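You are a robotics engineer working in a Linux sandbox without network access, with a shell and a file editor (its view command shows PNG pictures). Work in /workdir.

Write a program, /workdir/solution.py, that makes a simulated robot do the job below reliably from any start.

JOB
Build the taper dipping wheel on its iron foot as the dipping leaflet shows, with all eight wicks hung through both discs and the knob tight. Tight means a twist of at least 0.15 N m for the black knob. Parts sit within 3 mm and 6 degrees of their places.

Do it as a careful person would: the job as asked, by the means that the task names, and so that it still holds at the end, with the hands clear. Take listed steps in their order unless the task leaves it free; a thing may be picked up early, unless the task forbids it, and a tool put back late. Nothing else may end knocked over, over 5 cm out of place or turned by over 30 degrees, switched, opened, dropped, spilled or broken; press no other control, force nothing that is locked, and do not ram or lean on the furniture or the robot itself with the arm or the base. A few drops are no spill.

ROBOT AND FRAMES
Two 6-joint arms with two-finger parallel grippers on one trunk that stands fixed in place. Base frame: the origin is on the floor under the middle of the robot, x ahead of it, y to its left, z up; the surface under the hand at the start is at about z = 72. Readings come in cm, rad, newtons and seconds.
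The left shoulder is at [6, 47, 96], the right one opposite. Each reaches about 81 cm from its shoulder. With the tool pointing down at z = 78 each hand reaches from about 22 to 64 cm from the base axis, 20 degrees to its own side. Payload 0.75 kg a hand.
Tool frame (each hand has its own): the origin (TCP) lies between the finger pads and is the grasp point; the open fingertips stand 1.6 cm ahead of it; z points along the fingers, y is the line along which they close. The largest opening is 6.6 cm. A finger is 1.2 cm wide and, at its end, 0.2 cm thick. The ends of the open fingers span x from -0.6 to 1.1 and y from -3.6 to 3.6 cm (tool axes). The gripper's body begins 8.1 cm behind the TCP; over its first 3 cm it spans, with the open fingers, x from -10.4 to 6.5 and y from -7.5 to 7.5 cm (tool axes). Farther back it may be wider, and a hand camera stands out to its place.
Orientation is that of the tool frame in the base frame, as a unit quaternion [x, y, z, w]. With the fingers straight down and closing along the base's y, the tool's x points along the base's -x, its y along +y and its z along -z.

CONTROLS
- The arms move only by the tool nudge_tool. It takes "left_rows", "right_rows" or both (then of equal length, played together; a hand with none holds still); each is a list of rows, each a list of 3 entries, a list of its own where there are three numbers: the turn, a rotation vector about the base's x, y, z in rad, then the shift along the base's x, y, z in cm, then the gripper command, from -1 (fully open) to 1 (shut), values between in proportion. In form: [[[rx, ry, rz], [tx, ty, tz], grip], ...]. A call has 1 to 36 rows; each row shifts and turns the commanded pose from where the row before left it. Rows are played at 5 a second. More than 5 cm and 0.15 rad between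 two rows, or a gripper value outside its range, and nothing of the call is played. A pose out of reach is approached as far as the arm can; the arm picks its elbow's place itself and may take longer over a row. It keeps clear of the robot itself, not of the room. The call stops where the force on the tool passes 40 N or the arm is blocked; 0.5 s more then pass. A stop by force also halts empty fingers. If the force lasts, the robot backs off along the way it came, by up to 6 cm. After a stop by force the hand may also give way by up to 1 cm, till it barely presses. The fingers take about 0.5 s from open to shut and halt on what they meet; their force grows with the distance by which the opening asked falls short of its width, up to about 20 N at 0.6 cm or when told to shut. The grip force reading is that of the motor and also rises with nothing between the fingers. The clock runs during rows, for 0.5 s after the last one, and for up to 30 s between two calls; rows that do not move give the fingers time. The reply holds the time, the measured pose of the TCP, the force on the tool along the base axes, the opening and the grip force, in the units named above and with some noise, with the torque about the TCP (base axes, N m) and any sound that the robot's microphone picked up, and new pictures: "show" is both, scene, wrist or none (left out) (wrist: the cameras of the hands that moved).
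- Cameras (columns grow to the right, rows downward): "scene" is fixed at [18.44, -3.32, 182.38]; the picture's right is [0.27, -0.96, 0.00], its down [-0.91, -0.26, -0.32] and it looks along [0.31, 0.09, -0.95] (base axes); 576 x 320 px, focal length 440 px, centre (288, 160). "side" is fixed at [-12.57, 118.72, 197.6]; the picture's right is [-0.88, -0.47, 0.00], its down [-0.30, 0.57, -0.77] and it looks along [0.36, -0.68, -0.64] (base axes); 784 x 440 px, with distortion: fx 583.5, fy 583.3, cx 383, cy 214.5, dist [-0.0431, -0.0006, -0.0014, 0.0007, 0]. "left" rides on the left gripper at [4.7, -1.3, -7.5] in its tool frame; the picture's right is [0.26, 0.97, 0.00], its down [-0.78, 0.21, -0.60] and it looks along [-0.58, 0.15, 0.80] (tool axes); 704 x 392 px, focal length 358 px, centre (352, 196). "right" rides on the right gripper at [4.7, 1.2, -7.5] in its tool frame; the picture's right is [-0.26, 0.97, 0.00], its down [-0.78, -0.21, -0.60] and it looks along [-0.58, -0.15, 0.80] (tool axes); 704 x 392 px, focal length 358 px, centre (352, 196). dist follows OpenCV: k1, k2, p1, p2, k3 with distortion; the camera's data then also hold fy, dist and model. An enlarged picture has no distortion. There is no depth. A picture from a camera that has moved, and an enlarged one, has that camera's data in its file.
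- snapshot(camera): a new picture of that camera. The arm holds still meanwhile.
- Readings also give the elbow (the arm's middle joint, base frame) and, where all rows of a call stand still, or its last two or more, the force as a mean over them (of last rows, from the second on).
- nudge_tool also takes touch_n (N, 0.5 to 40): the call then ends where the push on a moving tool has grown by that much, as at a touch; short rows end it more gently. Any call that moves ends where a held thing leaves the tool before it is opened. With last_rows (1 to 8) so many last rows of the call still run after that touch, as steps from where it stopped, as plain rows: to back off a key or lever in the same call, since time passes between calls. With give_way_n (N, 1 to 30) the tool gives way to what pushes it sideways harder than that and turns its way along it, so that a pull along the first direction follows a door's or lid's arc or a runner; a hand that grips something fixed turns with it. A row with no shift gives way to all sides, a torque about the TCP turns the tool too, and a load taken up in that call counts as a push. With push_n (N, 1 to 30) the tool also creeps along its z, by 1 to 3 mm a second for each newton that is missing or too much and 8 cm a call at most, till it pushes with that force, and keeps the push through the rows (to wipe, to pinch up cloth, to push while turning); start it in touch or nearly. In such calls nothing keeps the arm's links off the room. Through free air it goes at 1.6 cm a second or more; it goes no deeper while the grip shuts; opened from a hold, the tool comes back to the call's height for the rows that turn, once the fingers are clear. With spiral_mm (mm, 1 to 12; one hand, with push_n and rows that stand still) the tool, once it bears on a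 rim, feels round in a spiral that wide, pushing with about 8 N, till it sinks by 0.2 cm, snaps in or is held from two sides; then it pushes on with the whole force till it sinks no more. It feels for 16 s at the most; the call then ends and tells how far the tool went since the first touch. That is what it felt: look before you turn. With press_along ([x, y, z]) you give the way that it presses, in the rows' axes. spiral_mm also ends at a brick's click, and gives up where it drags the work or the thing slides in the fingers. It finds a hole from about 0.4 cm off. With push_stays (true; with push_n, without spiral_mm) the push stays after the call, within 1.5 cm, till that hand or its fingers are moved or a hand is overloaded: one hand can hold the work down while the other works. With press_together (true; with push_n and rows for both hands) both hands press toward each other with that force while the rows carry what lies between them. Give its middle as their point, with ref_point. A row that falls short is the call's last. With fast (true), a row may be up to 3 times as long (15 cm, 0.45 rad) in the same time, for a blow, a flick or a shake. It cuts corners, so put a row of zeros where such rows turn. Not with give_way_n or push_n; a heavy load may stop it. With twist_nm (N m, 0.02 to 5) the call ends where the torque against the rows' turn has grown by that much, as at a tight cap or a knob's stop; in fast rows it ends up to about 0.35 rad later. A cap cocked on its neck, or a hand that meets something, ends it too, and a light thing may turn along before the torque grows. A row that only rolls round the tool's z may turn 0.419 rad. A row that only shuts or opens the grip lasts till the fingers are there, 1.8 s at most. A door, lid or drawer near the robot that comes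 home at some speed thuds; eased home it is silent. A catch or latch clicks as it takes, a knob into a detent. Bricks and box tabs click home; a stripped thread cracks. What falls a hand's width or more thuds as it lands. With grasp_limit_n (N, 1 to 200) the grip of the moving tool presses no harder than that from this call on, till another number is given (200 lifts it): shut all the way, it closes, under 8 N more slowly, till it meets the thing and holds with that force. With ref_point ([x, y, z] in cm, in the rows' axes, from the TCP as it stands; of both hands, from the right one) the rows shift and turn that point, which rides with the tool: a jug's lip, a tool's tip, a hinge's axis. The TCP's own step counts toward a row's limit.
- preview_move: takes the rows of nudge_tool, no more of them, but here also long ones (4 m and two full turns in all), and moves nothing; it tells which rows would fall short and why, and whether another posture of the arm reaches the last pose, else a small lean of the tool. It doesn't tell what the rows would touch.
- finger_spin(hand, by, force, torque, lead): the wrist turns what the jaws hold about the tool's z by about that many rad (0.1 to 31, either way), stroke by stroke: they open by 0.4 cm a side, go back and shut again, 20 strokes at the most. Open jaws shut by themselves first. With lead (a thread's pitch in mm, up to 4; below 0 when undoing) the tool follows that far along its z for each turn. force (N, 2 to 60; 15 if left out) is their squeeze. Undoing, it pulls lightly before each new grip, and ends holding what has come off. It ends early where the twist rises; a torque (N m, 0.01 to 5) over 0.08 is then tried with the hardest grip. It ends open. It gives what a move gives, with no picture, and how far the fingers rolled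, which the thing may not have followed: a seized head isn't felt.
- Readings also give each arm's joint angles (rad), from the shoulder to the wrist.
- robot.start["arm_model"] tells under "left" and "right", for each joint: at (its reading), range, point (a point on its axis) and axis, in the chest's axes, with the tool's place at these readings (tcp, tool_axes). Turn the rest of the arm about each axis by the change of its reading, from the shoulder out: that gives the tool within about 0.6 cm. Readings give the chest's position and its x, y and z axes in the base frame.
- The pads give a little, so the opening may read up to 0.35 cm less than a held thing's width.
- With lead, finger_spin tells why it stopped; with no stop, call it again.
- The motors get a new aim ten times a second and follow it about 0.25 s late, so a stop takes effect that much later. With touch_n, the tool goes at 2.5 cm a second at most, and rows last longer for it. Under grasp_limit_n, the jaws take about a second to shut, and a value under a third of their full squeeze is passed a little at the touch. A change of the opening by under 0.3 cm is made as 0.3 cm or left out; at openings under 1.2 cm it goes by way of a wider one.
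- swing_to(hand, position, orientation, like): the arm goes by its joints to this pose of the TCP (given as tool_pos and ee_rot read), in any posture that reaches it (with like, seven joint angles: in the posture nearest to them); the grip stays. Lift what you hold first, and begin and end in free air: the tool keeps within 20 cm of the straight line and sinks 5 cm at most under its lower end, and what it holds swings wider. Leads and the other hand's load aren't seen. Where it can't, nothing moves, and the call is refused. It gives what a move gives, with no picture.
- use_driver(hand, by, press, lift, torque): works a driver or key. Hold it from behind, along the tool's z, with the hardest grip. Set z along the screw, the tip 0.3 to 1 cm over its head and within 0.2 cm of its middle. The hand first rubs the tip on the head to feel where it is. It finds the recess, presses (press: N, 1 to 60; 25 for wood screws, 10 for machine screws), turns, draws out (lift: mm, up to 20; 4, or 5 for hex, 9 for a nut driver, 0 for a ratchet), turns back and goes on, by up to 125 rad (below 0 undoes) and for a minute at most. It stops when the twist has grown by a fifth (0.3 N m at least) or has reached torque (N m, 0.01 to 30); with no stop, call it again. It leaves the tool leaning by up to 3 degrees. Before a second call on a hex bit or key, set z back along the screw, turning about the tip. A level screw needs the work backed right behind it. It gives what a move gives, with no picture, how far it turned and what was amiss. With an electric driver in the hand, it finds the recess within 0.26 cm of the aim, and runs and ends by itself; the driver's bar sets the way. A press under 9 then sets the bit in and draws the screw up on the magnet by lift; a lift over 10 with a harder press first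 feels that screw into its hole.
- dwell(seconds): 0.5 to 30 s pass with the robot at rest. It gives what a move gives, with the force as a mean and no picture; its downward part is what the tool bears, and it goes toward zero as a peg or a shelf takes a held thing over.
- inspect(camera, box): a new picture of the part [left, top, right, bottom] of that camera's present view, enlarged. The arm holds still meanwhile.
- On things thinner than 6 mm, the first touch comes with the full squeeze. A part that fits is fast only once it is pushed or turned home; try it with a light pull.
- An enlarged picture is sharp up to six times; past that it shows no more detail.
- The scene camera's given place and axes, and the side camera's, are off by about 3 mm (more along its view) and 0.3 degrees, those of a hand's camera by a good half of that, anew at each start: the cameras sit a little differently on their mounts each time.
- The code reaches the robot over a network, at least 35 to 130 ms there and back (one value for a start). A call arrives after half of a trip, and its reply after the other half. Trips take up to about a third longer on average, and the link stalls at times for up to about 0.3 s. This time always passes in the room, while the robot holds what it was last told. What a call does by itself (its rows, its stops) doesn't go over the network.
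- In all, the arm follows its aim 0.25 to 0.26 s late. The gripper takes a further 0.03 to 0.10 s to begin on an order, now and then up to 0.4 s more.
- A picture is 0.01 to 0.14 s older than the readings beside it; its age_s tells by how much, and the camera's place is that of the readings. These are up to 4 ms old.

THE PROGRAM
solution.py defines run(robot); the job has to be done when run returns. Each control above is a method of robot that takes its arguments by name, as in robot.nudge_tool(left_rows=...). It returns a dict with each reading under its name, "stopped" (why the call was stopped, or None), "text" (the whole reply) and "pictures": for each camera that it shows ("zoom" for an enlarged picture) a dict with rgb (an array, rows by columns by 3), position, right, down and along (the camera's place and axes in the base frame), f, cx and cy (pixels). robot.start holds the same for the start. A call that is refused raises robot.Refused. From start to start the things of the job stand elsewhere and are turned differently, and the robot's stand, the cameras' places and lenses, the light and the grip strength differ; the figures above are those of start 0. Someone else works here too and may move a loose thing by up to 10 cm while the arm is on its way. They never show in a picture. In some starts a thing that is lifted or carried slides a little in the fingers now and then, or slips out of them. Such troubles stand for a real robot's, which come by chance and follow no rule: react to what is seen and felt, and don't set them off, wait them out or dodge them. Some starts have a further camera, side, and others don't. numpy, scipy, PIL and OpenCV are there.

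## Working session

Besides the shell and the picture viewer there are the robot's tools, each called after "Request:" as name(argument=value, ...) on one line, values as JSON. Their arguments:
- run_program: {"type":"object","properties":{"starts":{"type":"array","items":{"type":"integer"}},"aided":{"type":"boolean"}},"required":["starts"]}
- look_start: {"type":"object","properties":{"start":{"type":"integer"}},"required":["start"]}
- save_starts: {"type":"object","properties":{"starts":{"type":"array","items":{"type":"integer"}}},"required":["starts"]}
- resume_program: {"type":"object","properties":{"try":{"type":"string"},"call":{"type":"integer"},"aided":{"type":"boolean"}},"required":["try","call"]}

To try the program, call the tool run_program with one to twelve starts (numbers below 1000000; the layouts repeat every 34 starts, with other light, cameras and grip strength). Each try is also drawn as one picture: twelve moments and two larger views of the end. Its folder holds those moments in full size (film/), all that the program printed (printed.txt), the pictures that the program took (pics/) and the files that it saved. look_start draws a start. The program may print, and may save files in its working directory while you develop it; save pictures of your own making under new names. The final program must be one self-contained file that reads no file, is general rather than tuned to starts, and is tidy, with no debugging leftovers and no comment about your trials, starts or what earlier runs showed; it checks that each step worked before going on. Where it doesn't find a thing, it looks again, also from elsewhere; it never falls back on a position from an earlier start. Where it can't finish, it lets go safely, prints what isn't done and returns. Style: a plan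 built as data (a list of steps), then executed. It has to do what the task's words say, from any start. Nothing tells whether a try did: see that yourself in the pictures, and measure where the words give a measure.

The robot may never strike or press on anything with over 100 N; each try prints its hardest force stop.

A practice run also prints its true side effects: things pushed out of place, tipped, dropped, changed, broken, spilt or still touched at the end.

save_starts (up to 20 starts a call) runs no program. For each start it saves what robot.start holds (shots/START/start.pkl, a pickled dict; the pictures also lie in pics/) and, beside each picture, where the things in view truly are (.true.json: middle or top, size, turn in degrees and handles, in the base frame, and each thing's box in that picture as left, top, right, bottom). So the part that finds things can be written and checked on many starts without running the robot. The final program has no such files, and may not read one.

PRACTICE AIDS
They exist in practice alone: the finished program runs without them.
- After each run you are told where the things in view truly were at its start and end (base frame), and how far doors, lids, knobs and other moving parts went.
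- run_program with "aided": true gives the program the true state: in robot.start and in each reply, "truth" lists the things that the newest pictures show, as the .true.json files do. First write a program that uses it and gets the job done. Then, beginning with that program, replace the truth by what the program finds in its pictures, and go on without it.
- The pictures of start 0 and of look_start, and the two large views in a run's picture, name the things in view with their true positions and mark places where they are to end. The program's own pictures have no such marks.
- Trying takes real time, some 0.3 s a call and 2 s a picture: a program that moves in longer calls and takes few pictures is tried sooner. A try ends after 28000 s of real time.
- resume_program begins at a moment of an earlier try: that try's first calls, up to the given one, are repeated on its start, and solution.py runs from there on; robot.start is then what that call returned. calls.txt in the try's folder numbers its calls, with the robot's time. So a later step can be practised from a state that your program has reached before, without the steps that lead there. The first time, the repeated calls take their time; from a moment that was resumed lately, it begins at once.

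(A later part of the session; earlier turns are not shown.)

View /tmp/m.png

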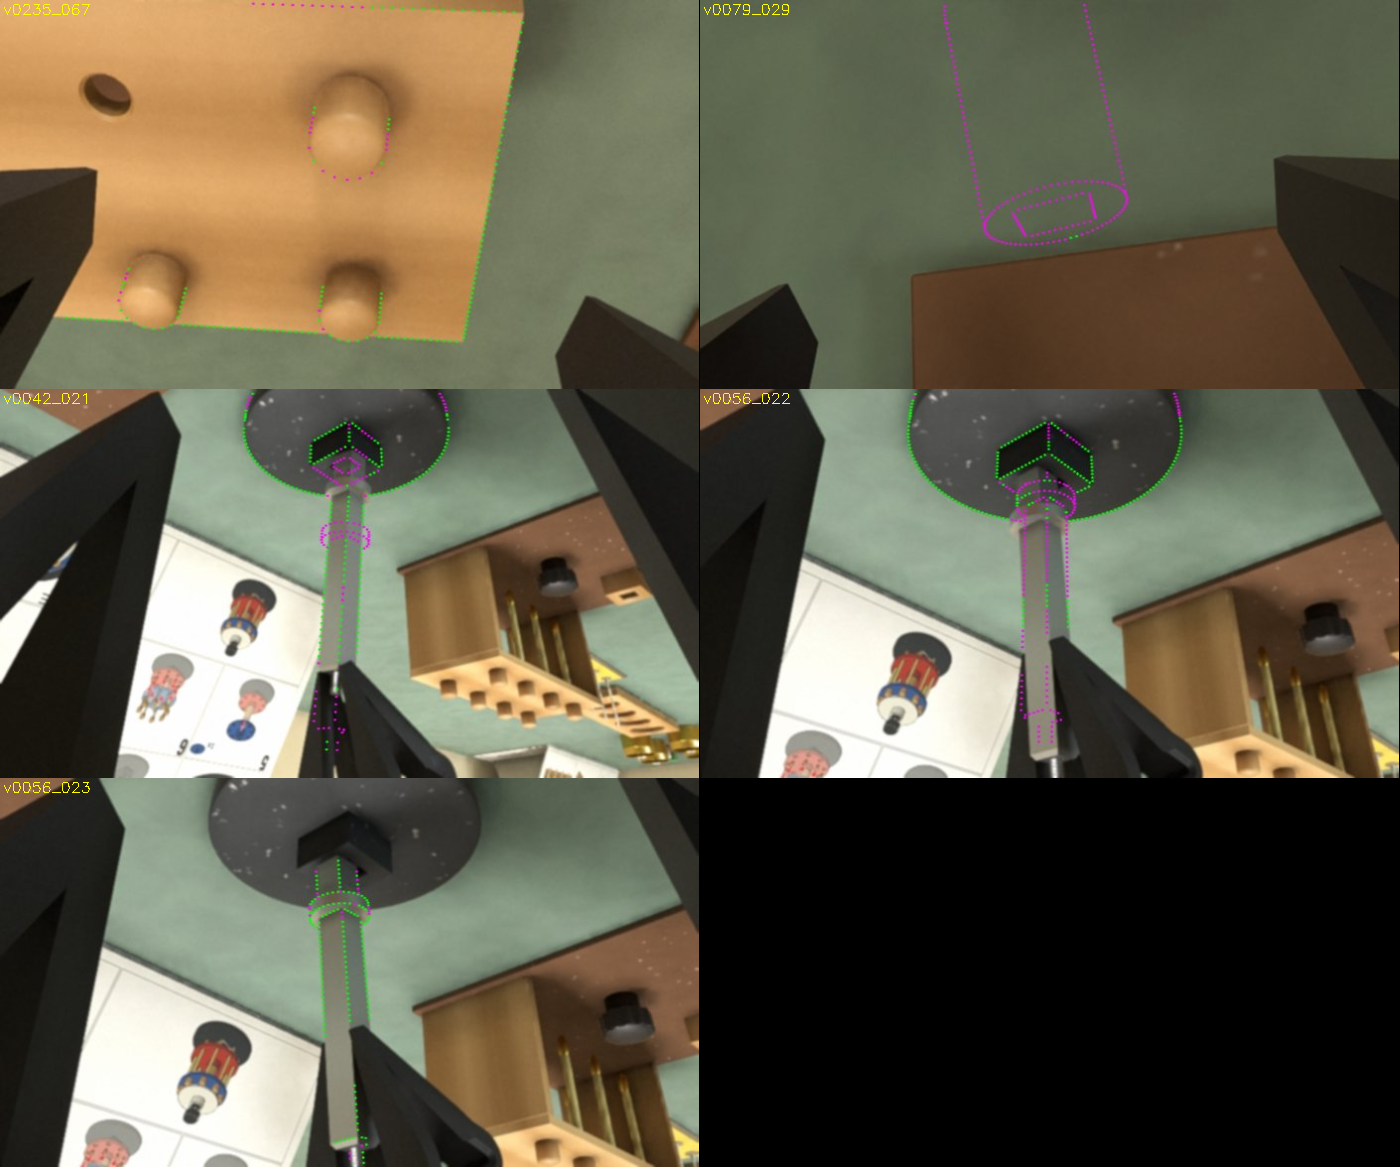

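```bash
cd /workdir && wc -l src/*.py dev/*.py && cat src/a_geom.py src/b_shape.py
```

```text
    87 src/a_geom.py
   171 src/b_shape.py
   118 src/c_parts.py
    66 src/c_parts_kinds.py
   204 src/d_fit.py
    84 src/e_arm.py
   120 src/f_belief.py
   141 src/g_hand.py
   189 src/h_move.py
   284 src/i_look.py
   212 src/j_work.py
    22 src/k_knob.py
   147 src/l_job.py
    27 src/m_plan.py
    48 dev/dims.py
     7 dev/ed.py
    43 dev/fitarm.py
   136 dev/hooks.py
    51 dev/kin.py
    32 dev/lib.py
    62 dev/mock.py
    28 dev/replay.py
    45 dev/x_a.py
     4 dev/x_b.py
    19 dev/x_find.py
    27 dev/x_k.py
    23 dev/x_survey.py
  2397 total
"""Builds the taper dipping wheel with two camera-guided arms.  Units: cm, rad, N."""
import functools
import itertools
from dataclasses import dataclass, field

import cv2
import numpy as np
from scipy.linalg import block_diag
from scipy.spatial import ConvexHull
from scipy.spatial.transform import Rotation

DEG = np.pi / 180
UP = np.array([0.0, 0.0, 1.0])


# ---------------------------------------------------------------- rigid motions

def pose(rotation=None, place=None):
    m = np.eye(4)
    if rotation is not None:
        m[:3, :3] = rotation
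    if place is not None:
        m[:3, 3] = place
    return m


def shift(x=0.0, y=0.0, z=0.0):
    return pose(place=(x, y, z))


def turn_y(angle):
    c, s = np.cos(angle), np.sin(angle)
    return np.array([[c, 0, s, 0], [0, 1, 0, 0], [-s, 0, c, 0], [0, 0, 0, 1.0]])


def turn_z(angle):
    c, s = np.cos(angle), np.sin(angle)
    return np.array([[c, -s, 0, 0], [s, c, 0, 0], [0, 0, 1, 0], [0, 0, 0, 1.0]])


def inverse(m):
    return pose(m[:3, :3].T, -m[:3, :3].T @ m[:3, 3])


def carry(m, points):
    return np.asarray(points) @ m[:3, :3].T + m[:3, 3]


def nudged(m, twist):
    """The pose turned about its own origin and shifted; the twist is in base axes."""
    rotation = cv2.Rodrigues(np.array(twist[:3], float))[0]
    return pose(rotation @ m[:3, :3], m[:3, 3] + twist[3:])


def between(a, b):
    """The twist that nudges pose a to pose b."""
    return np.r_[Rotation.from_matrix(b[:3, :3] @ a[:3, :3].T).as_rotvec(), b[:3, 3] - a[:3, 3]]


def unit(v):
    return v / (np.linalg.norm(v, axis=-1, keepdims=True) + 1e-12)


def wrap(angle, period=2 * np.pi):
    return (angle + period / 2) % period - period / 2


def yaw_of(m):
    return np.arctan2(m[1, 0] - m[0, 1], m[0, 0] + m[1, 1])


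def tilt_of(m):
    return np.arccos(np.clip(m[2, 2], -1, 1))


def spread(turn, place):
    """A covariance of a twist; each argument is one deviation or three."""
    return np.diag(np.r_[np.broadcast_to(turn, 3), np.broadcast_to(place, 3)] ** 2)


def both(m):
    """Carries a twist from a pose's own axes to the base axes."""
    return np.kron(np.eye(2), m[:3, :3])


def raised(m, height):
    return shift(z=height) @ m


# ---------------------------------------------------------------- solids and shapes

FINE_STEP = 0.18


class Block:
    """A convex solid, given by its corners."""

    def __init__(self, corners):
        self.corners = np.asarray(corners, float)
        self.planes = np.unique(ConvexHull(self.corners).equations.round(6), axis=0)

    def skin(self, step):
        """Points along the solid's edges and diagonals."""
        faces = ConvexHull(self.corners).simplices
        pairs = {tuple(sorted((f[k - 1], f[k]))) for f in faces for k in range(3)}
        return np.vstack([np.linspace(a, b, int(np.linalg.norm(b - a) / step) + 2)
                          for a, b in self.corners[list(pairs)]])

    def distance(self, points):
        return (points @ self.planes[:, :3].T + self.planes[:, 3]).max(-1)

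    def hides(self, eye, points, grow):
        height = self.planes[:, :3] @ eye + self.planes[:, 3] - grow
        rate = (points - eye) @ self.planes[:, :3].T
        reach = -height / np.where(np.abs(rate) < 1e-9, 1e-9, rate)
        enter = np.where(rate < 0, reach, 0).max(1)
        leave = np.where(rate >= 0, reach, 1).min(1)
        return np.maximum(enter, 0) < np.minimum(leave, 1)


def box(x, y, z):
    return Block(list(itertools.product(x, y, z)))


class Drum:
    """A solid cylinder about the z axis."""

    def __init__(self, radius, low, high):
        self.radius, self.low, self.high = radius, low, high
        self.corners = self.skin(max(high - low, radius / 2))

    def skin(self, step):
        angles = np.linspace(0, 2 * np.pi, max(6, int(2 * np.pi * self.radius / min(step, self.radius / 2))), endpoint=False)
        levels = np.linspace(self.low, self.high, int((self.high - self.low) / step) + 2)
        return np.array([[self.radius * np.cos(a), self.radius * np.sin(a), z] for a in angles for z in levels])

    def distance(self, points):
        out = np.hypot(points[..., 0], points[..., 1]) - self.radius
        over = np.maximum(self.low - points[..., 2], points[..., 2] - self.high)
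        return np.where((out > 0) & (over > 0), np.hypot(out, over), np.maximum(out, over))

    def hides(self, eye, points, grow):
        ray = points - eye
        a = ray[:, 0] ** 2 + ray[:, 1] ** 2 + 1e-12
        b = ray[:, :2] @ eye[:2]
        gap = b * b - a * (eye[:2] @ eye[:2] - (self.radius + grow) ** 2)
        root = np.sqrt(np.maximum(gap, 0))
        rise = np.where(np.abs(ray[:, 2]) < 1e-9, 1e-9, ray[:, 2])
        low, high = (self.low - grow - eye[2]) / rise, (self.high + grow - eye[2]) / rise
        enter = np.maximum(np.maximum((-b - root) / a, np.minimum(low, high)), 0)
        leave = np.minimum(np.minimum((-b + root) / a, np.maximum(low, high)), 1)
        return (gap > 0) & (enter < leave)


class Shape:
    """The edges that a thing shows in a picture, and the solids that it fills.

    An edge that lies in a recess has a `mouth`: the height at which its visibility is judged.
    An edge's `worth` tells how surely it shows; a `fine` one counts only in a close view.
    The true edges may waver round these by the shape's `slack`.
    """

    def __init__(self, *solids, slack=0.0):
        self.solids, self.slack = list(solids), slack
        self.rings, self.lines, self.flanks, self.shoulders = [], [], [], []
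        self.cache = {}

    def corners(self):
        return np.vstack([solid.corners for solid in self.solids])

    def skin(self):
        return np.unique(np.vstack([s.skin(np.clip(np.ptp(s.corners, axis=0).min() / 2, 0.8, 2.0))
                                    for s in self.solids]).round(2), axis=0)

    def ball(self):
        """The middle and the radius of a ball round the solids."""
        middle = (self.corners.min(0) + self.corners.max(0)) / 2
        return middle, np.linalg.norm(self.corners - middle, axis=1).max()

    def distance(self, points):
        return np.min([solid.distance(points) for solid in self.solids], axis=0)

    def ring(self, radius, z, centre=(0, 0), mouth=None, worth=1.0, fine=False):
        self.rings.append((radius, z, centre, z if mouth is None else mouth, worth, fine))

    def line(self, a, b, mouth=None, worth=1.0, fine=False):
        self.lines.append((np.array(a, float), np.array(b, float), mouth, worth, fine))

    def outline(self, x, y, z, **more):
        corners = [(x[0], y[0], z), (x[1], y[0], z), (x[1], y[1], z), (x[0], y[1], z)]
        for k in range(4):
            self.line(corners[k - 1], corners[k], **more)

    def square(self, half, z, **more):
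        self.outline((-half, half), (-half, half), z, **more)

    def uprights(self, x, y, z, **more):
        for a, b in itertools.product(x, y):
            self.line((a, b, z[0]), (a, b, z[1]), **more)

    def flank(self, radius, low, high, radius_high=None, worth=1.0):
        self.flanks.append((radius, low, radius if radius_high is None else radius_high, high, worth))

    def shoulder(self, radius, top, rounding, worth=1.0):
        self.shoulders.append((radius - rounding, top - rounding, rounding, worth))

    def fixed_edges(self, step):
        if step not in self.cache:
            rows = [np.zeros((0, 8))]
            for radius, z, centre, mouth, worth, fine in self.rings:
                if fine and step > FINE_STEP:
                    continue
                a = np.linspace(0, 2 * np.pi, max(8, int(2 * np.pi * radius / step)), endpoint=False)
                c, s, one = np.cos(a), np.sin(a), np.ones_like(a)
                rows.append(np.c_[centre[0] + radius * c, centre[1] + radius * s, z * one,
                                  -s, c, 0 * one, mouth * one, worth * one])
            rows += [self.along(a, b, step, mouth, worth) for a, b, mouth, worth, fine in self.lines
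                     if not fine or step <= FINE_STEP]
            self.cache[step] = np.vstack(rows)
        return self.cache[step]

    @staticmethod
    def along(a, b, step, mouth, worth):
        count = max(2, int(np.linalg.norm(b - a) / step))
        points = a + np.outer((np.arange(count) + 1) / (count + 1), b - a)
        one = np.ones(count)
        return np.c_[points, np.outer(one, unit(b - a)),
                     points[:, 2] if mouth is None else mouth * one, worth * one]

    def edges(self, eye, step):
        """Rows of point, tangent, mouth and worth of the edges that face an eye in the shape's frame."""
        rows = [self.fixed_edges(step)]
        bearing, far = np.arctan2(eye[1], eye[0]), np.hypot(eye[0], eye[1]) + 1e-9
        for r0, z0, r1, z1, worth in self.flanks:
            cosine = (r0 + (r1 - r0) * (eye[2] - z0) / (z1 - z0)) / far
            if abs(cosine) < 0.9:
                for a in (bearing + np.arccos(cosine), bearing - np.arccos(cosine)):
                    c, s = np.cos(a), np.sin(a)
                    rows.append(self.along(np.array([r0 * c, r0 * s, z0]), np.array([r1 * c, r1 * s, z1]),
                                           step, None, worth))
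        for radius, z, rounding, worth in self.shoulders:
            a = np.linspace(0, 2 * np.pi, max(8, int(2 * np.pi * radius / step)), endpoint=False)
            out = np.c_[np.cos(a), np.sin(a), 0 * a]
            core, tangent = radius * out + z * UP, np.cross(UP, out)
            normal = unit(np.cross(tangent, core - eye))
            normal *= np.sign(((out + UP) * normal).sum(1))[:, None]
            points = core + rounding * normal
            skyline = (normal[:, 2] > 0) & ((normal * out).sum(1) > 0)
            rows.append(np.c_[points, tangent, points[:, 2], worth + 0 * a][skyline])
        rows = np.vstack(rows)
        probes = rows[:, [0, 1, 6]]
        seen = (rows[:, 6] - rows[:, 2]) * (eye[2] - rows[:, 6]) >= 0
        for solid in self.solids:
            seen &= ~solid.hides(eye, probes, -0.02)
        return rows[seen]
```

```bash
cd /workdir && cat src/c_parts.py src/c_parts_kinds.py src/d_fit.py
```

```text
# ---------------------------------------------------------------- the parts
# Each part's frame has its origin at its lower end and z along its axis.

TABLE, MAT, LIFT = 72.0, 0.6, 3.0
BORE, HUB, HOLE_CIRCLE = 0.73, 1.5, 4.5
FOOT_PLATE, FOOT_TOP = 1.45, 3.45
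POST_HALF, COLLAR_TOP, POST_SHOULDER, POST_TOP = 0.7, 3.0, 13.4, 14.5
WICK_SHANK, WICK_LENGTH, WICK_HEAD = 9.0, 10.5, 0.74
RACK_TOP, RACK_POST = 10.85, (-6.0, 5.0)
RACK_HOLES = [(x, y) for x in (3.0, 8.0) for y in (-7.5, -2.5, 2.5, 7.5)]


def disc_shape(radius, plate, height, holes):
    shape = Shape(Drum(radius, 0, plate), Drum(HUB, plate, height))
    shape.ring(radius, 0, worth=0.7, fine=plate < 0.4)
    shape.ring(radius, plate)
    shape.ring(HUB, height, worth=0.7)
    shape.ring(HUB, plate, worth=0.4)
    shape.flank(HUB, plate, height)
    shape.square(BORE, height, worth=1.5)
    for angle in np.arange(holes) * np.pi / 4:
        centre = HOLE_CIRCLE * np.cos(angle), HOLE_CIRCLE * np.sin(angle)
        shape.ring(0.45, plate - 0.12, centre, mouth=plate)
        shape.ring(0.57, plate, centre, worth=0.4, fine=True)
    return shape


def foot_shape():
    boss = (-1.7, 1.7)
    shape = Shape(Drum(7, 0, 1.0), Drum(6.55, 1.0, FOOT_PLATE), box(boss, boss, (FOOT_PLATE, FOOT_TOP)))
    shape.ring(7, 0, worth=0.2)
    shape.shoulder(7, FOOT_PLATE, 0.45)
    shape.flank(7, 0, 1.0)
    shape.square(1.7, FOOT_TOP)
    shape.square(1.7, FOOT_PLATE)
    shape.uprights(boss, boss, (FOOT_PLATE, FOOT_TOP))
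    shape.square(0.85, FOOT_TOP, worth=0.6, fine=True)
    shape.square(BORE, FOOT_TOP - 0.12, mouth=FOOT_TOP)
    return shape


def sleeve_shape():
    shape = Shape(Drum(1.4, 0, 4.6))
    shape.flank(1.4, 0, 4.6)
    for z in (0, 4.6):
        shape.ring(1.4, z)
        shape.square(BORE, z, worth=1.5)
    return shape


def post_shape():
    side = (-POST_HALF, POST_HALF)
    shape = Shape(Drum(1.4, 2.4, COLLAR_TOP), box(side, side, (0, 13.2)), Drum(0.26, 13.2, POST_TOP))
    shape.ring(1.4, 2.4, worth=0.7)
    shape.ring(1.4, COLLAR_TOP)
    shape.flank(1.4, 2.4, COLLAR_TOP)
    shape.uprights(side, side, (COLLAR_TOP, 13.2))
    shape.uprights(side, side, (0.2, 2.4))
    shape.square(POST_HALF, COLLAR_TOP, worth=0.5)
    shape.square(POST_HALF, 13.2)
    shape.square(0.55, POST_SHOULDER, worth=0.5, fine=True)
    shape.flank(0.26, POST_SHOULDER, POST_TOP - 0.1)
    shape.ring(0.2, POST_TOP, fine=True)
    return shape


def wick_shape():
    shape = Shape(Drum(WICK_HEAD, WICK_SHANK, 10.25), Drum(0.3, 0.4, WICK_SHANK))
    shape.flank(WICK_HEAD, WICK_SHANK + 0.1, 10.2)
    shape.ring(WICK_HEAD, WICK_SHANK + 0.04, worth=0.6)
    shape.shoulder(WICK_HEAD, 10.4, 0.25, worth=0.4)
    shape.flank(0.3, 1.35, WICK_SHANK)
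    shape.ring(0.3, 1.34, fine=True)
    shape.flank(0.32, 0.5, 1.3)
    shape.flank(0.05, 0, 0.47, 0.32, worth=2.0)
    return shape


def knob_shape():
    shape = Shape(Drum(1.65, 1.39, 2.78), Drum(1.19, 0, 1.39), Drum(1.1, 2.78, 2.97), slack=0.055)
    shape.ring(1.19, 0, worth=1.5)
    shape.flank(1.19, 0, 1.39, worth=1.5)
    shape.flank(1.745, 1.39, 2.78)
    shape.ring(1.69, 1.39, worth=0.5)
    shape.ring(1.69, 2.78)
    return shape


def rack_shape():
    board, shelf = ((-10.5, 10.5), (-11, 11)), ((1.0, 10.0), (-10.5, 10.5))
    holder = [(c - 1.71, c + 1.71) for c in RACK_POST]
    under = RACK_TOP - 0.6
    shape = Shape(box(*board, (0, MAT)), box(*shelf, (under, RACK_TOP)), box(*holder, (MAT, 2.6)),
                  box(shelf[0], (9.72, 10.5), (MAT, under)), box(shelf[0], (-10.5, -9.72), (MAT, under)))
    shape.outline(*board, 0, worth=0.3)
    shape.outline(*board, MAT - 0.04, worth=0.7)
    shape.outline(*shelf, RACK_TOP)
    shape.outline(*shelf, under)
    shape.uprights(shelf[0], (-10.5, -9.72, 9.72, 10.5), (MAT, under))
    shape.outline(*holder, 2.6)
    shape.outline(*holder, MAT, worth=0.4)
    shape.uprights(*holder, (MAT, 2.6))
    return shape


def leaflet_shape():
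    corners = [(0, -20.8, 0.3), (0, 20.8, 0.3), (14.7, 20.8, 26.0), (14.7, -20.8, 26.0)]
    shape = Shape(Block(corners + [(17, -20.8, 0), (17, 20.8, 0)]))
    for k in range(4):
        shape.line(corners[k - 1], corners[k])
    return shape


LEAFLET, FOOT, RACK, POST, WICK = leaflet_shape(), foot_shape(), rack_shape(), post_shape(), wick_shape()
RED, BLUE, WHITE = disc_shape(5.6, 0.6, 2.0, 8), disc_shape(5.6, 0.6, 2.2, 8), disc_shape(4.6, 0.3, 1.7, 0)
SLEEVE, KNOB = sleeve_shape(), knob_shape()


# ---------------------------------------------------------------- kinds of things

# Each paint is told by its redness, blueness and lightness beside those of the table.
PAINTS = {
    "green": lambda r, b, light: (abs(r) < 0.06) & (abs(b) < 0.09) & (light > -0.6),
    "red": lambda r, b, light: (r > 0.3) & (b + 0.3 * r > 0.15) & (light > -0.9),
    "blue": lambda r, b, light: (b - r > 0.17) & (b > 0.22),
    "white": lambda r, b, light: (b + r > 0.14) & (abs(b - r) < 0.2) & (b > 0) & (light > 0.1),
    "black": lambda r, b, light: (b + r > 0.14) & (abs(b - r) < 0.2) & (b > 0) & (light < 0.05),
    "steel": lambda r, b, light: (b + r > 0.14) & (abs(b - r) < 0.2) & (b > 0),
    "wood": lambda r, b, light: (r > 0.1) & (b < -0.06) & (b + 0.8 * r < 0.09 + 0.3 * np.maximum(light, 0)),
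}


@dataclass(frozen=True, eq=False)
class Kind:
    """How a kind of thing looks, how it may rest and where it is gripped."""
    shape: Shape
    girth: float  # the radius that tells its distance in a picture
    paint: str
    area: tuple  # the least and the most of its paint that shows, in square cm
    spot: tuple  # the middle of that paint over the floor
    rests: list  # its poses on the floor
    rock: float  # how far it may be tipped from those
    width: float = 0.0
    ledge: float = 0.0  # the fingertips stay above this height
    square: bool = False  # it fits its seat only at quarter turns
    flat: bool = False  # it is gripped only on its faces
    stands: list = None  # the poses in which it may be put down
    flip: np.ndarray = None  # turns it end over end, if its ends are alike


def turned(rest, first, last, step):
    return [turn_z(yaw * DEG) @ rest for yaw in np.arange(first, last, step)]


def lying(middle, height, slope=0.0):
    """On its side, with a point of its axis at a height over the floor."""
    return shift(z=height) @ turn_y(np.pi / 2 + slope * DEG) @ shift(z=-middle)


UPRIGHT = np.eye(4)
LYING_POST, LYING_KNOB, LYING_WICK = lying(7.2, 1.1, 3.7), lying(1.8, 1.65), lying(5.8, 0.57, -2.6)
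DISC_RESTS = turned(UPRIGHT, 0, 90, 7.5)
KINDS = {
    "foot": Kind(FOOT, 7.0, "black", (90, 260), 1.4, turned(UPRIGHT, -45, 45, 7.5), 0.002),
    "rack": Kind(RACK, 4.0, "wood", (130, 520), 10.0, turned(shift(-5), -30, 31, 4), 0.002),
    "leaflet": Kind(LEAFLET, 2.0, "white", (400, 2600), 13.0, turned(shift(-7), -30, 31, 3), 0.002),
    "post": Kind(POST, 5.0, "steel", (13, 50), 1.2, turned(LYING_POST, 0, 360, 5), 0.05, 1.4, 9.8, True, True,
                 turned(LYING_POST, 0, 360, 45)),
    "red disc": Kind(RED, 5.6, "red", (55, 150), 0.6, DISC_RESTS, 0.06, 3.0, 0.85, True, stands=[UPRIGHT]),
    "blue disc": Kind(BLUE, 5.6, "blue", (55, 150), 0.6, DISC_RESTS, 0.06, 3.0, 0.9, True, stands=[UPRIGHT]),
    "white keeper": Kind(WHITE, 4.6, "white", (35, 100), 0.4, DISC_RESTS, 0.06, 3.0, 0.55, True, stands=[UPRIGHT]),
    "sleeve": Kind(SLEEVE, 1.4, "wood", (3, 32), 2.0, turned(UPRIGHT, 0, 90, 15) + turned(lying(2.3, 1.4), 0, 180, 10),
                   0.03, 2.8, 2.0, True, stands=[UPRIGHT], flip=shift(z=4.6) @ turn_y(np.pi)),
    "knob": Kind(KNOB, 1.4, "black", (4.5, 22), 1.8, [UPRIGHT, lying(1.5, 1.5, 90)] + turned(LYING_KNOB, 0, 360, 12),
                 0.04, 3.4, 1.5, stands=[UPRIGHT] + turned(LYING_KNOB, 0, 360, 45)),
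    "wick": Kind(WICK, 1.5, "wood", (3, 20), 0.5, turned(LYING_WICK, 0, 360, 5), 0.04, 1.48, 9.25,
                 stands=turned(LYING_WICK, 0, 360, 45)),
}


def new_parts():
    return [Part(name, kind) for name, kind in KINDS.items() for _ in range(8 if name == "wick" else 1)]


# ---------------------------------------------------------------- fitting shapes to pictures

EDGE_STEP = 2.5


@dataclass(eq=False)
class Body:
    """A shape at a pose.  What lies within its margin counts as hidden by it."""
    shape: Shape
    pose: np.ndarray
    margin: float = 0.08

    @property
    def middle(self):
        return carry(self.pose, self.shape.ball[0])


class Lens:
    """A pinhole camera at a pose.  Its screens ride with it: they are its own fingers."""

    def __init__(self, camera_pose, f, centre, size, screens=()):
        self.pose, self.f, self.centre, self.size = camera_pose, f, np.asarray(centre), np.asarray(size)
        self.screens = list(screens)

    @property
    def eye(self):
        return self.pose[:3, 3]

    def project(self, points):
        local = carry(inverse(self.pose), points)
        depth = np.maximum(local[..., 2], 0.5)
        return local[..., :2] / depth[..., None] * self.f + self.centre, depth

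    def on_level(self, pixels, z):
        flat = (np.asarray(pixels, float) - self.centre) / self.f
        rays = np.concatenate([flat, np.ones(flat.shape[:-1] + (1,))], -1) @ self.pose[:3, :3].T
        return self.eye + rays * ((z - self.eye[2]) / np.minimum(rays[..., 2:], -1e-3))

    def inside(self, pixels, border=3):
        return ((pixels > border) & (pixels < self.size - 1 - border)).all(-1)

    def shows(self, points, others=()):
        """Which points lie in the picture, hidden neither by the other bodies nor by the screens."""
        seen = self.inside(self.project(points)[0])
        rays = unit(points - self.eye)
        for body, frame in [(b, b.pose) for b in others] + [(b, self.pose @ b.pose) for b in self.screens]:
            middle, radius = body.shape.ball
            toward = carry(frame, middle) - self.eye
            near = seen & (toward @ toward - np.maximum(rays @ toward, 0) ** 2 < (radius + body.margin) ** 2)
            if near.any():
                back = inverse(frame)
                eye, local = carry(back, self.eye), carry(back, points[near])
                seen[near] = ~np.any([solid.hides(eye, local, body.margin) for solid in body.shape.solids], axis=0)
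        return seen

    def edges(self, body, others=(), pitch=5.0):
        """The rows of a body's edges that it shows, about `pitch` pixels apart."""
        eye = carry(inverse(body.pose), self.eye)
        step = 2 ** (np.round(2 * np.log2(pitch * np.linalg.norm(eye) / self.f)) / 2)
        rows = body.shape.edges(eye, step)
        return rows[self.shows(carry(body.pose, rows[:, [0, 1, 6]]), [b for b in others if b is not body])]


class View(Lens):
    """A picture with its lens."""

    def __init__(self, picture, camera_pose, screens=()):
        self.rgb = cv2.GaussianBlur(np.asarray(picture["rgb"], np.float32)[..., :3], (0, 0), 0.8)
        super().__init__(camera_pose, picture["f"], [picture["cx"] - 0.5, picture["cy"] - 0.5],
                         self.rgb.shape[1::-1], screens)
        self.maps = {}

    def sample(self, pixels):
        grid = pixels.astype(np.float32).reshape(len(pixels), -1, 2)
        return cv2.remap(self.rgb, grid, None, cv2.INTER_LINEAR,
                         borderMode=cv2.BORDER_REPLICATE).reshape(pixels.shape[:-1] + (3,))

    def edge_maps(self, cell):
        """For eight directions, how surely an edge runs through each cell of the picture."""
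        if cell not in self.maps:
            small = cv2.resize(self.rgb, None, fx=1 / cell, fy=1 / cell, interpolation=cv2.INTER_AREA)
            gain = np.sqrt(110 / (small.mean(2, keepdims=True) + 25)) / 8
            dx, dy = cv2.Sobel(small, -1, 1, 0) * gain, cv2.Sobel(small, -1, 0, 1) * gain
            xx, xy, yy = (dx * dx).sum(2), (dx * dy).sum(2), (dy * dy).sum(2)
            layers = []
            for a in np.arange(8) * np.pi / 8:
                power = np.abs(xx * np.cos(a) ** 2 + 2 * xy * np.cos(a) * np.sin(a) + yy * np.sin(a) ** 2)
                layers.append(power / (power + (1.6 * EDGE_STEP) ** 2) * (power / (xx + yy + 1e-6)) ** 3)
            self.maps[cell] = np.array(layers, np.float32)
        return self.maps[cell]


class Trace:
    """The edge points of a body that one view shows."""

    def __init__(self, view, body, others=(), pitch=5.0):
        self.view, self.body = view, body
        self.rows = view.edges(body, others, pitch)
        self.worth = self.rows[:, 7]
        self.update()
        ahead = self.points + 0.01 * self.rows[:, 3:6] @ body.pose[:3, :3].T
        self.along = unit(view.project(ahead)[0] - self.pixels)
        self.normals, self.origin = self.along @ [[0, 1], [-1, 0]], self.pixels

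    def update(self):
        self.points = carry(self.body.pose, self.rows[:, :3])
        self.pixels, self.depth = self.view.project(self.points)

    def search(self, reach):
        """Finds the colour steps across each edge point, within reach (cm)."""
        half = int(np.clip(max(reach, 3 * self.body.shape.slack) * self.view.f / np.median(self.depth), 4, 70)) + 2
        offsets = np.arange(-half, half + 1)
        across = self.origin[:, None] + offsets[:, None] * self.normals[:, None]
        strips = [self.view.sample(across + k * self.along[:, None]) for k in (-1.5, 0, 1.5)]
        profile = sum(strips) / 3
        slope = np.linalg.norm(profile[:, 2:] - profile[:, :-2], axis=2) / 2
        aslant = np.linalg.norm(strips[2] - strips[0], axis=2)[:, 2:-2] / 3 / (slope[:, 1:-1] + 0.3)
        slope *= np.sqrt(110 / (profile[:, 1:-1].mean(2) + 25))
        before, peak, after = slope[:, :-2], slope[:, 1:-1], slope[:, 2:]
        found = (peak > before) & (peak >= after) & self.view.inside(across[:, 2:-2], 1)
        self.offsets = offsets[2:-2] + np.clip(
            0.5 * (before - after) / np.minimum(before - 2 * peak + after, -1e-6), -0.5, 0.5)
        self.strength = found * peak ** 3 / (peak ** 3 + EDGE_STEP ** 3) / (1 + (aslant / 0.55) ** 4)

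    def match(self, blur):
        """Each point's offset to its likeliest step (px), its weight and the width of the match."""
        moved = ((self.pixels - self.origin) * self.normals).sum(1)
        width = np.hypot(max(blur, self.body.shape.slack) * self.view.f / self.depth, 0.6)
        miss = self.offsets - moved[:, None]
        likely = self.strength * np.exp(-0.5 * (miss / width[:, None]) ** 2)
        index = np.arange(len(miss)), likely.argmax(1)
        return miss[index], likely[index], width

    def gradient(self):
        """How each point moves across its edge (px) when it is shifted in the base frame."""
        flat = (self.pixels - self.view.centre) / self.view.f
        local = np.c_[self.normals, -(self.normals * flat).sum(1)]
        return local @ self.view.pose[:3, :3].T * (self.view.f / self.depth)[:, None]


def agreement(view, body, others=(), blur=0.015):
    """The share of a body's edge points that lie on an edge of the picture."""
    trace = Trace(view, body, others)
    if trace.worth.sum() < 10:
        return 0.0
    trace.search(3 * blur)
    return trace.match(blur)[1] @ trace.worth / trace.worth.sum()


def fit(view, bodies, prior, reach, others=(), centre=None):
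    """Moves the view and the bodies till their shapes lie on the picture's edges.

    `prior` is the joint covariance of their twists, the view's first, about the poses in `centre`.
    Returns the covariance that is left.
    """
    free = [view] + list(bodies)
    centre = centre or [thing.pose for thing in free]
    information = np.linalg.inv(prior)
    everything = list(dict.fromkeys(list(bodies) + list(others)))
    for blur in [b for b in reach / 2 * 0.45 ** np.arange(8) if b > 0.012] + [0.008]:
        traces = [(k, Trace(view, body, everything)) for k, body in enumerate(bodies, 1)]
        traces = [(k, trace) for k, trace in traces if len(trace.rows) > 3]
        for _, trace in traces:
            trace.search(3 * blur)
        for _ in range(4):
            total = information.copy()
            pull = -information @ np.concatenate([between(a, b.pose) for a, b in zip(centre, free)])
            for k, trace in traces:
                trace.update()
                miss, weight, width = trace.match(blur)
                weight = weight * trace.worth / width ** 2
                gradient = trace.gradient()
                rows = np.c_[np.cross(gradient, trace.points - view.eye), -gradient,
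                             np.cross(trace.points - trace.body.pose[:3, 3], gradient), gradient]
                slots = np.r_[0:6, 6 * k:6 * k + 6]
                total[np.ix_(slots, slots)] += rows.T @ (rows * weight[:, None])
                pull[slots] += rows.T @ (weight * miss)
            for thing, twist in zip(free, np.linalg.solve(total, pull).reshape(-1, 6)):
                thing.pose = nudged(thing.pose, twist)
    return np.linalg.inv(total)


def best_shift(view, bodies, reach, others=(), grain=0.12):
    """Slides the bodies' outline over a picture.  Returns the best score and the shift (cm) that gives it."""
    traces = [Trace(view, body, list(bodies) + list(others), pitch=7.0) for body in bodies]
    pixels, normals, worths, depths = (np.concatenate([getattr(t, name) for t in traces])
                                       for name in ("pixels", "normals", "worth", "depth"))
    if len(pixels) < 8:
        return 0.0, np.zeros(3)
    depth = np.median(depths)
    cell = max(1.0, 2 ** (np.round(2 * np.log2(grain * view.f / depth)) / 2))
    half = int(reach * view.f / depth / cell) + 1
    bins = np.round(np.arctan2(normals[:, 1], normals[:, 0]) / np.pi * 8).astype(int) % 8
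    spots = np.round((pixels + 0.5) / cell - 0.5).astype(int)
    padded = np.pad(view.edge_maps(cell), ((0, 0), (half + 1, half + 1), (half + 1, half + 1)), constant_values=0.1)
    score = np.zeros((2 * half + 1,) * 2, np.float32)
    for k, (u, v), worth in zip(bins, spots + 1, worths):
        score += worth * padded[k, v:v + 2 * half + 1, u:u + 2 * half + 1]
    grid = np.arange(-half, half + 1) / half
    score *= (1 - 0.1 * (grid ** 2 + grid[:, None] ** 2)) / worths.sum()
    v, u = np.unravel_index(score.argmax(), score.shape)
    return float(score[v, u]), view.pose[:3, :2] @ [u - half, v - half] * cell * depth / view.f
```

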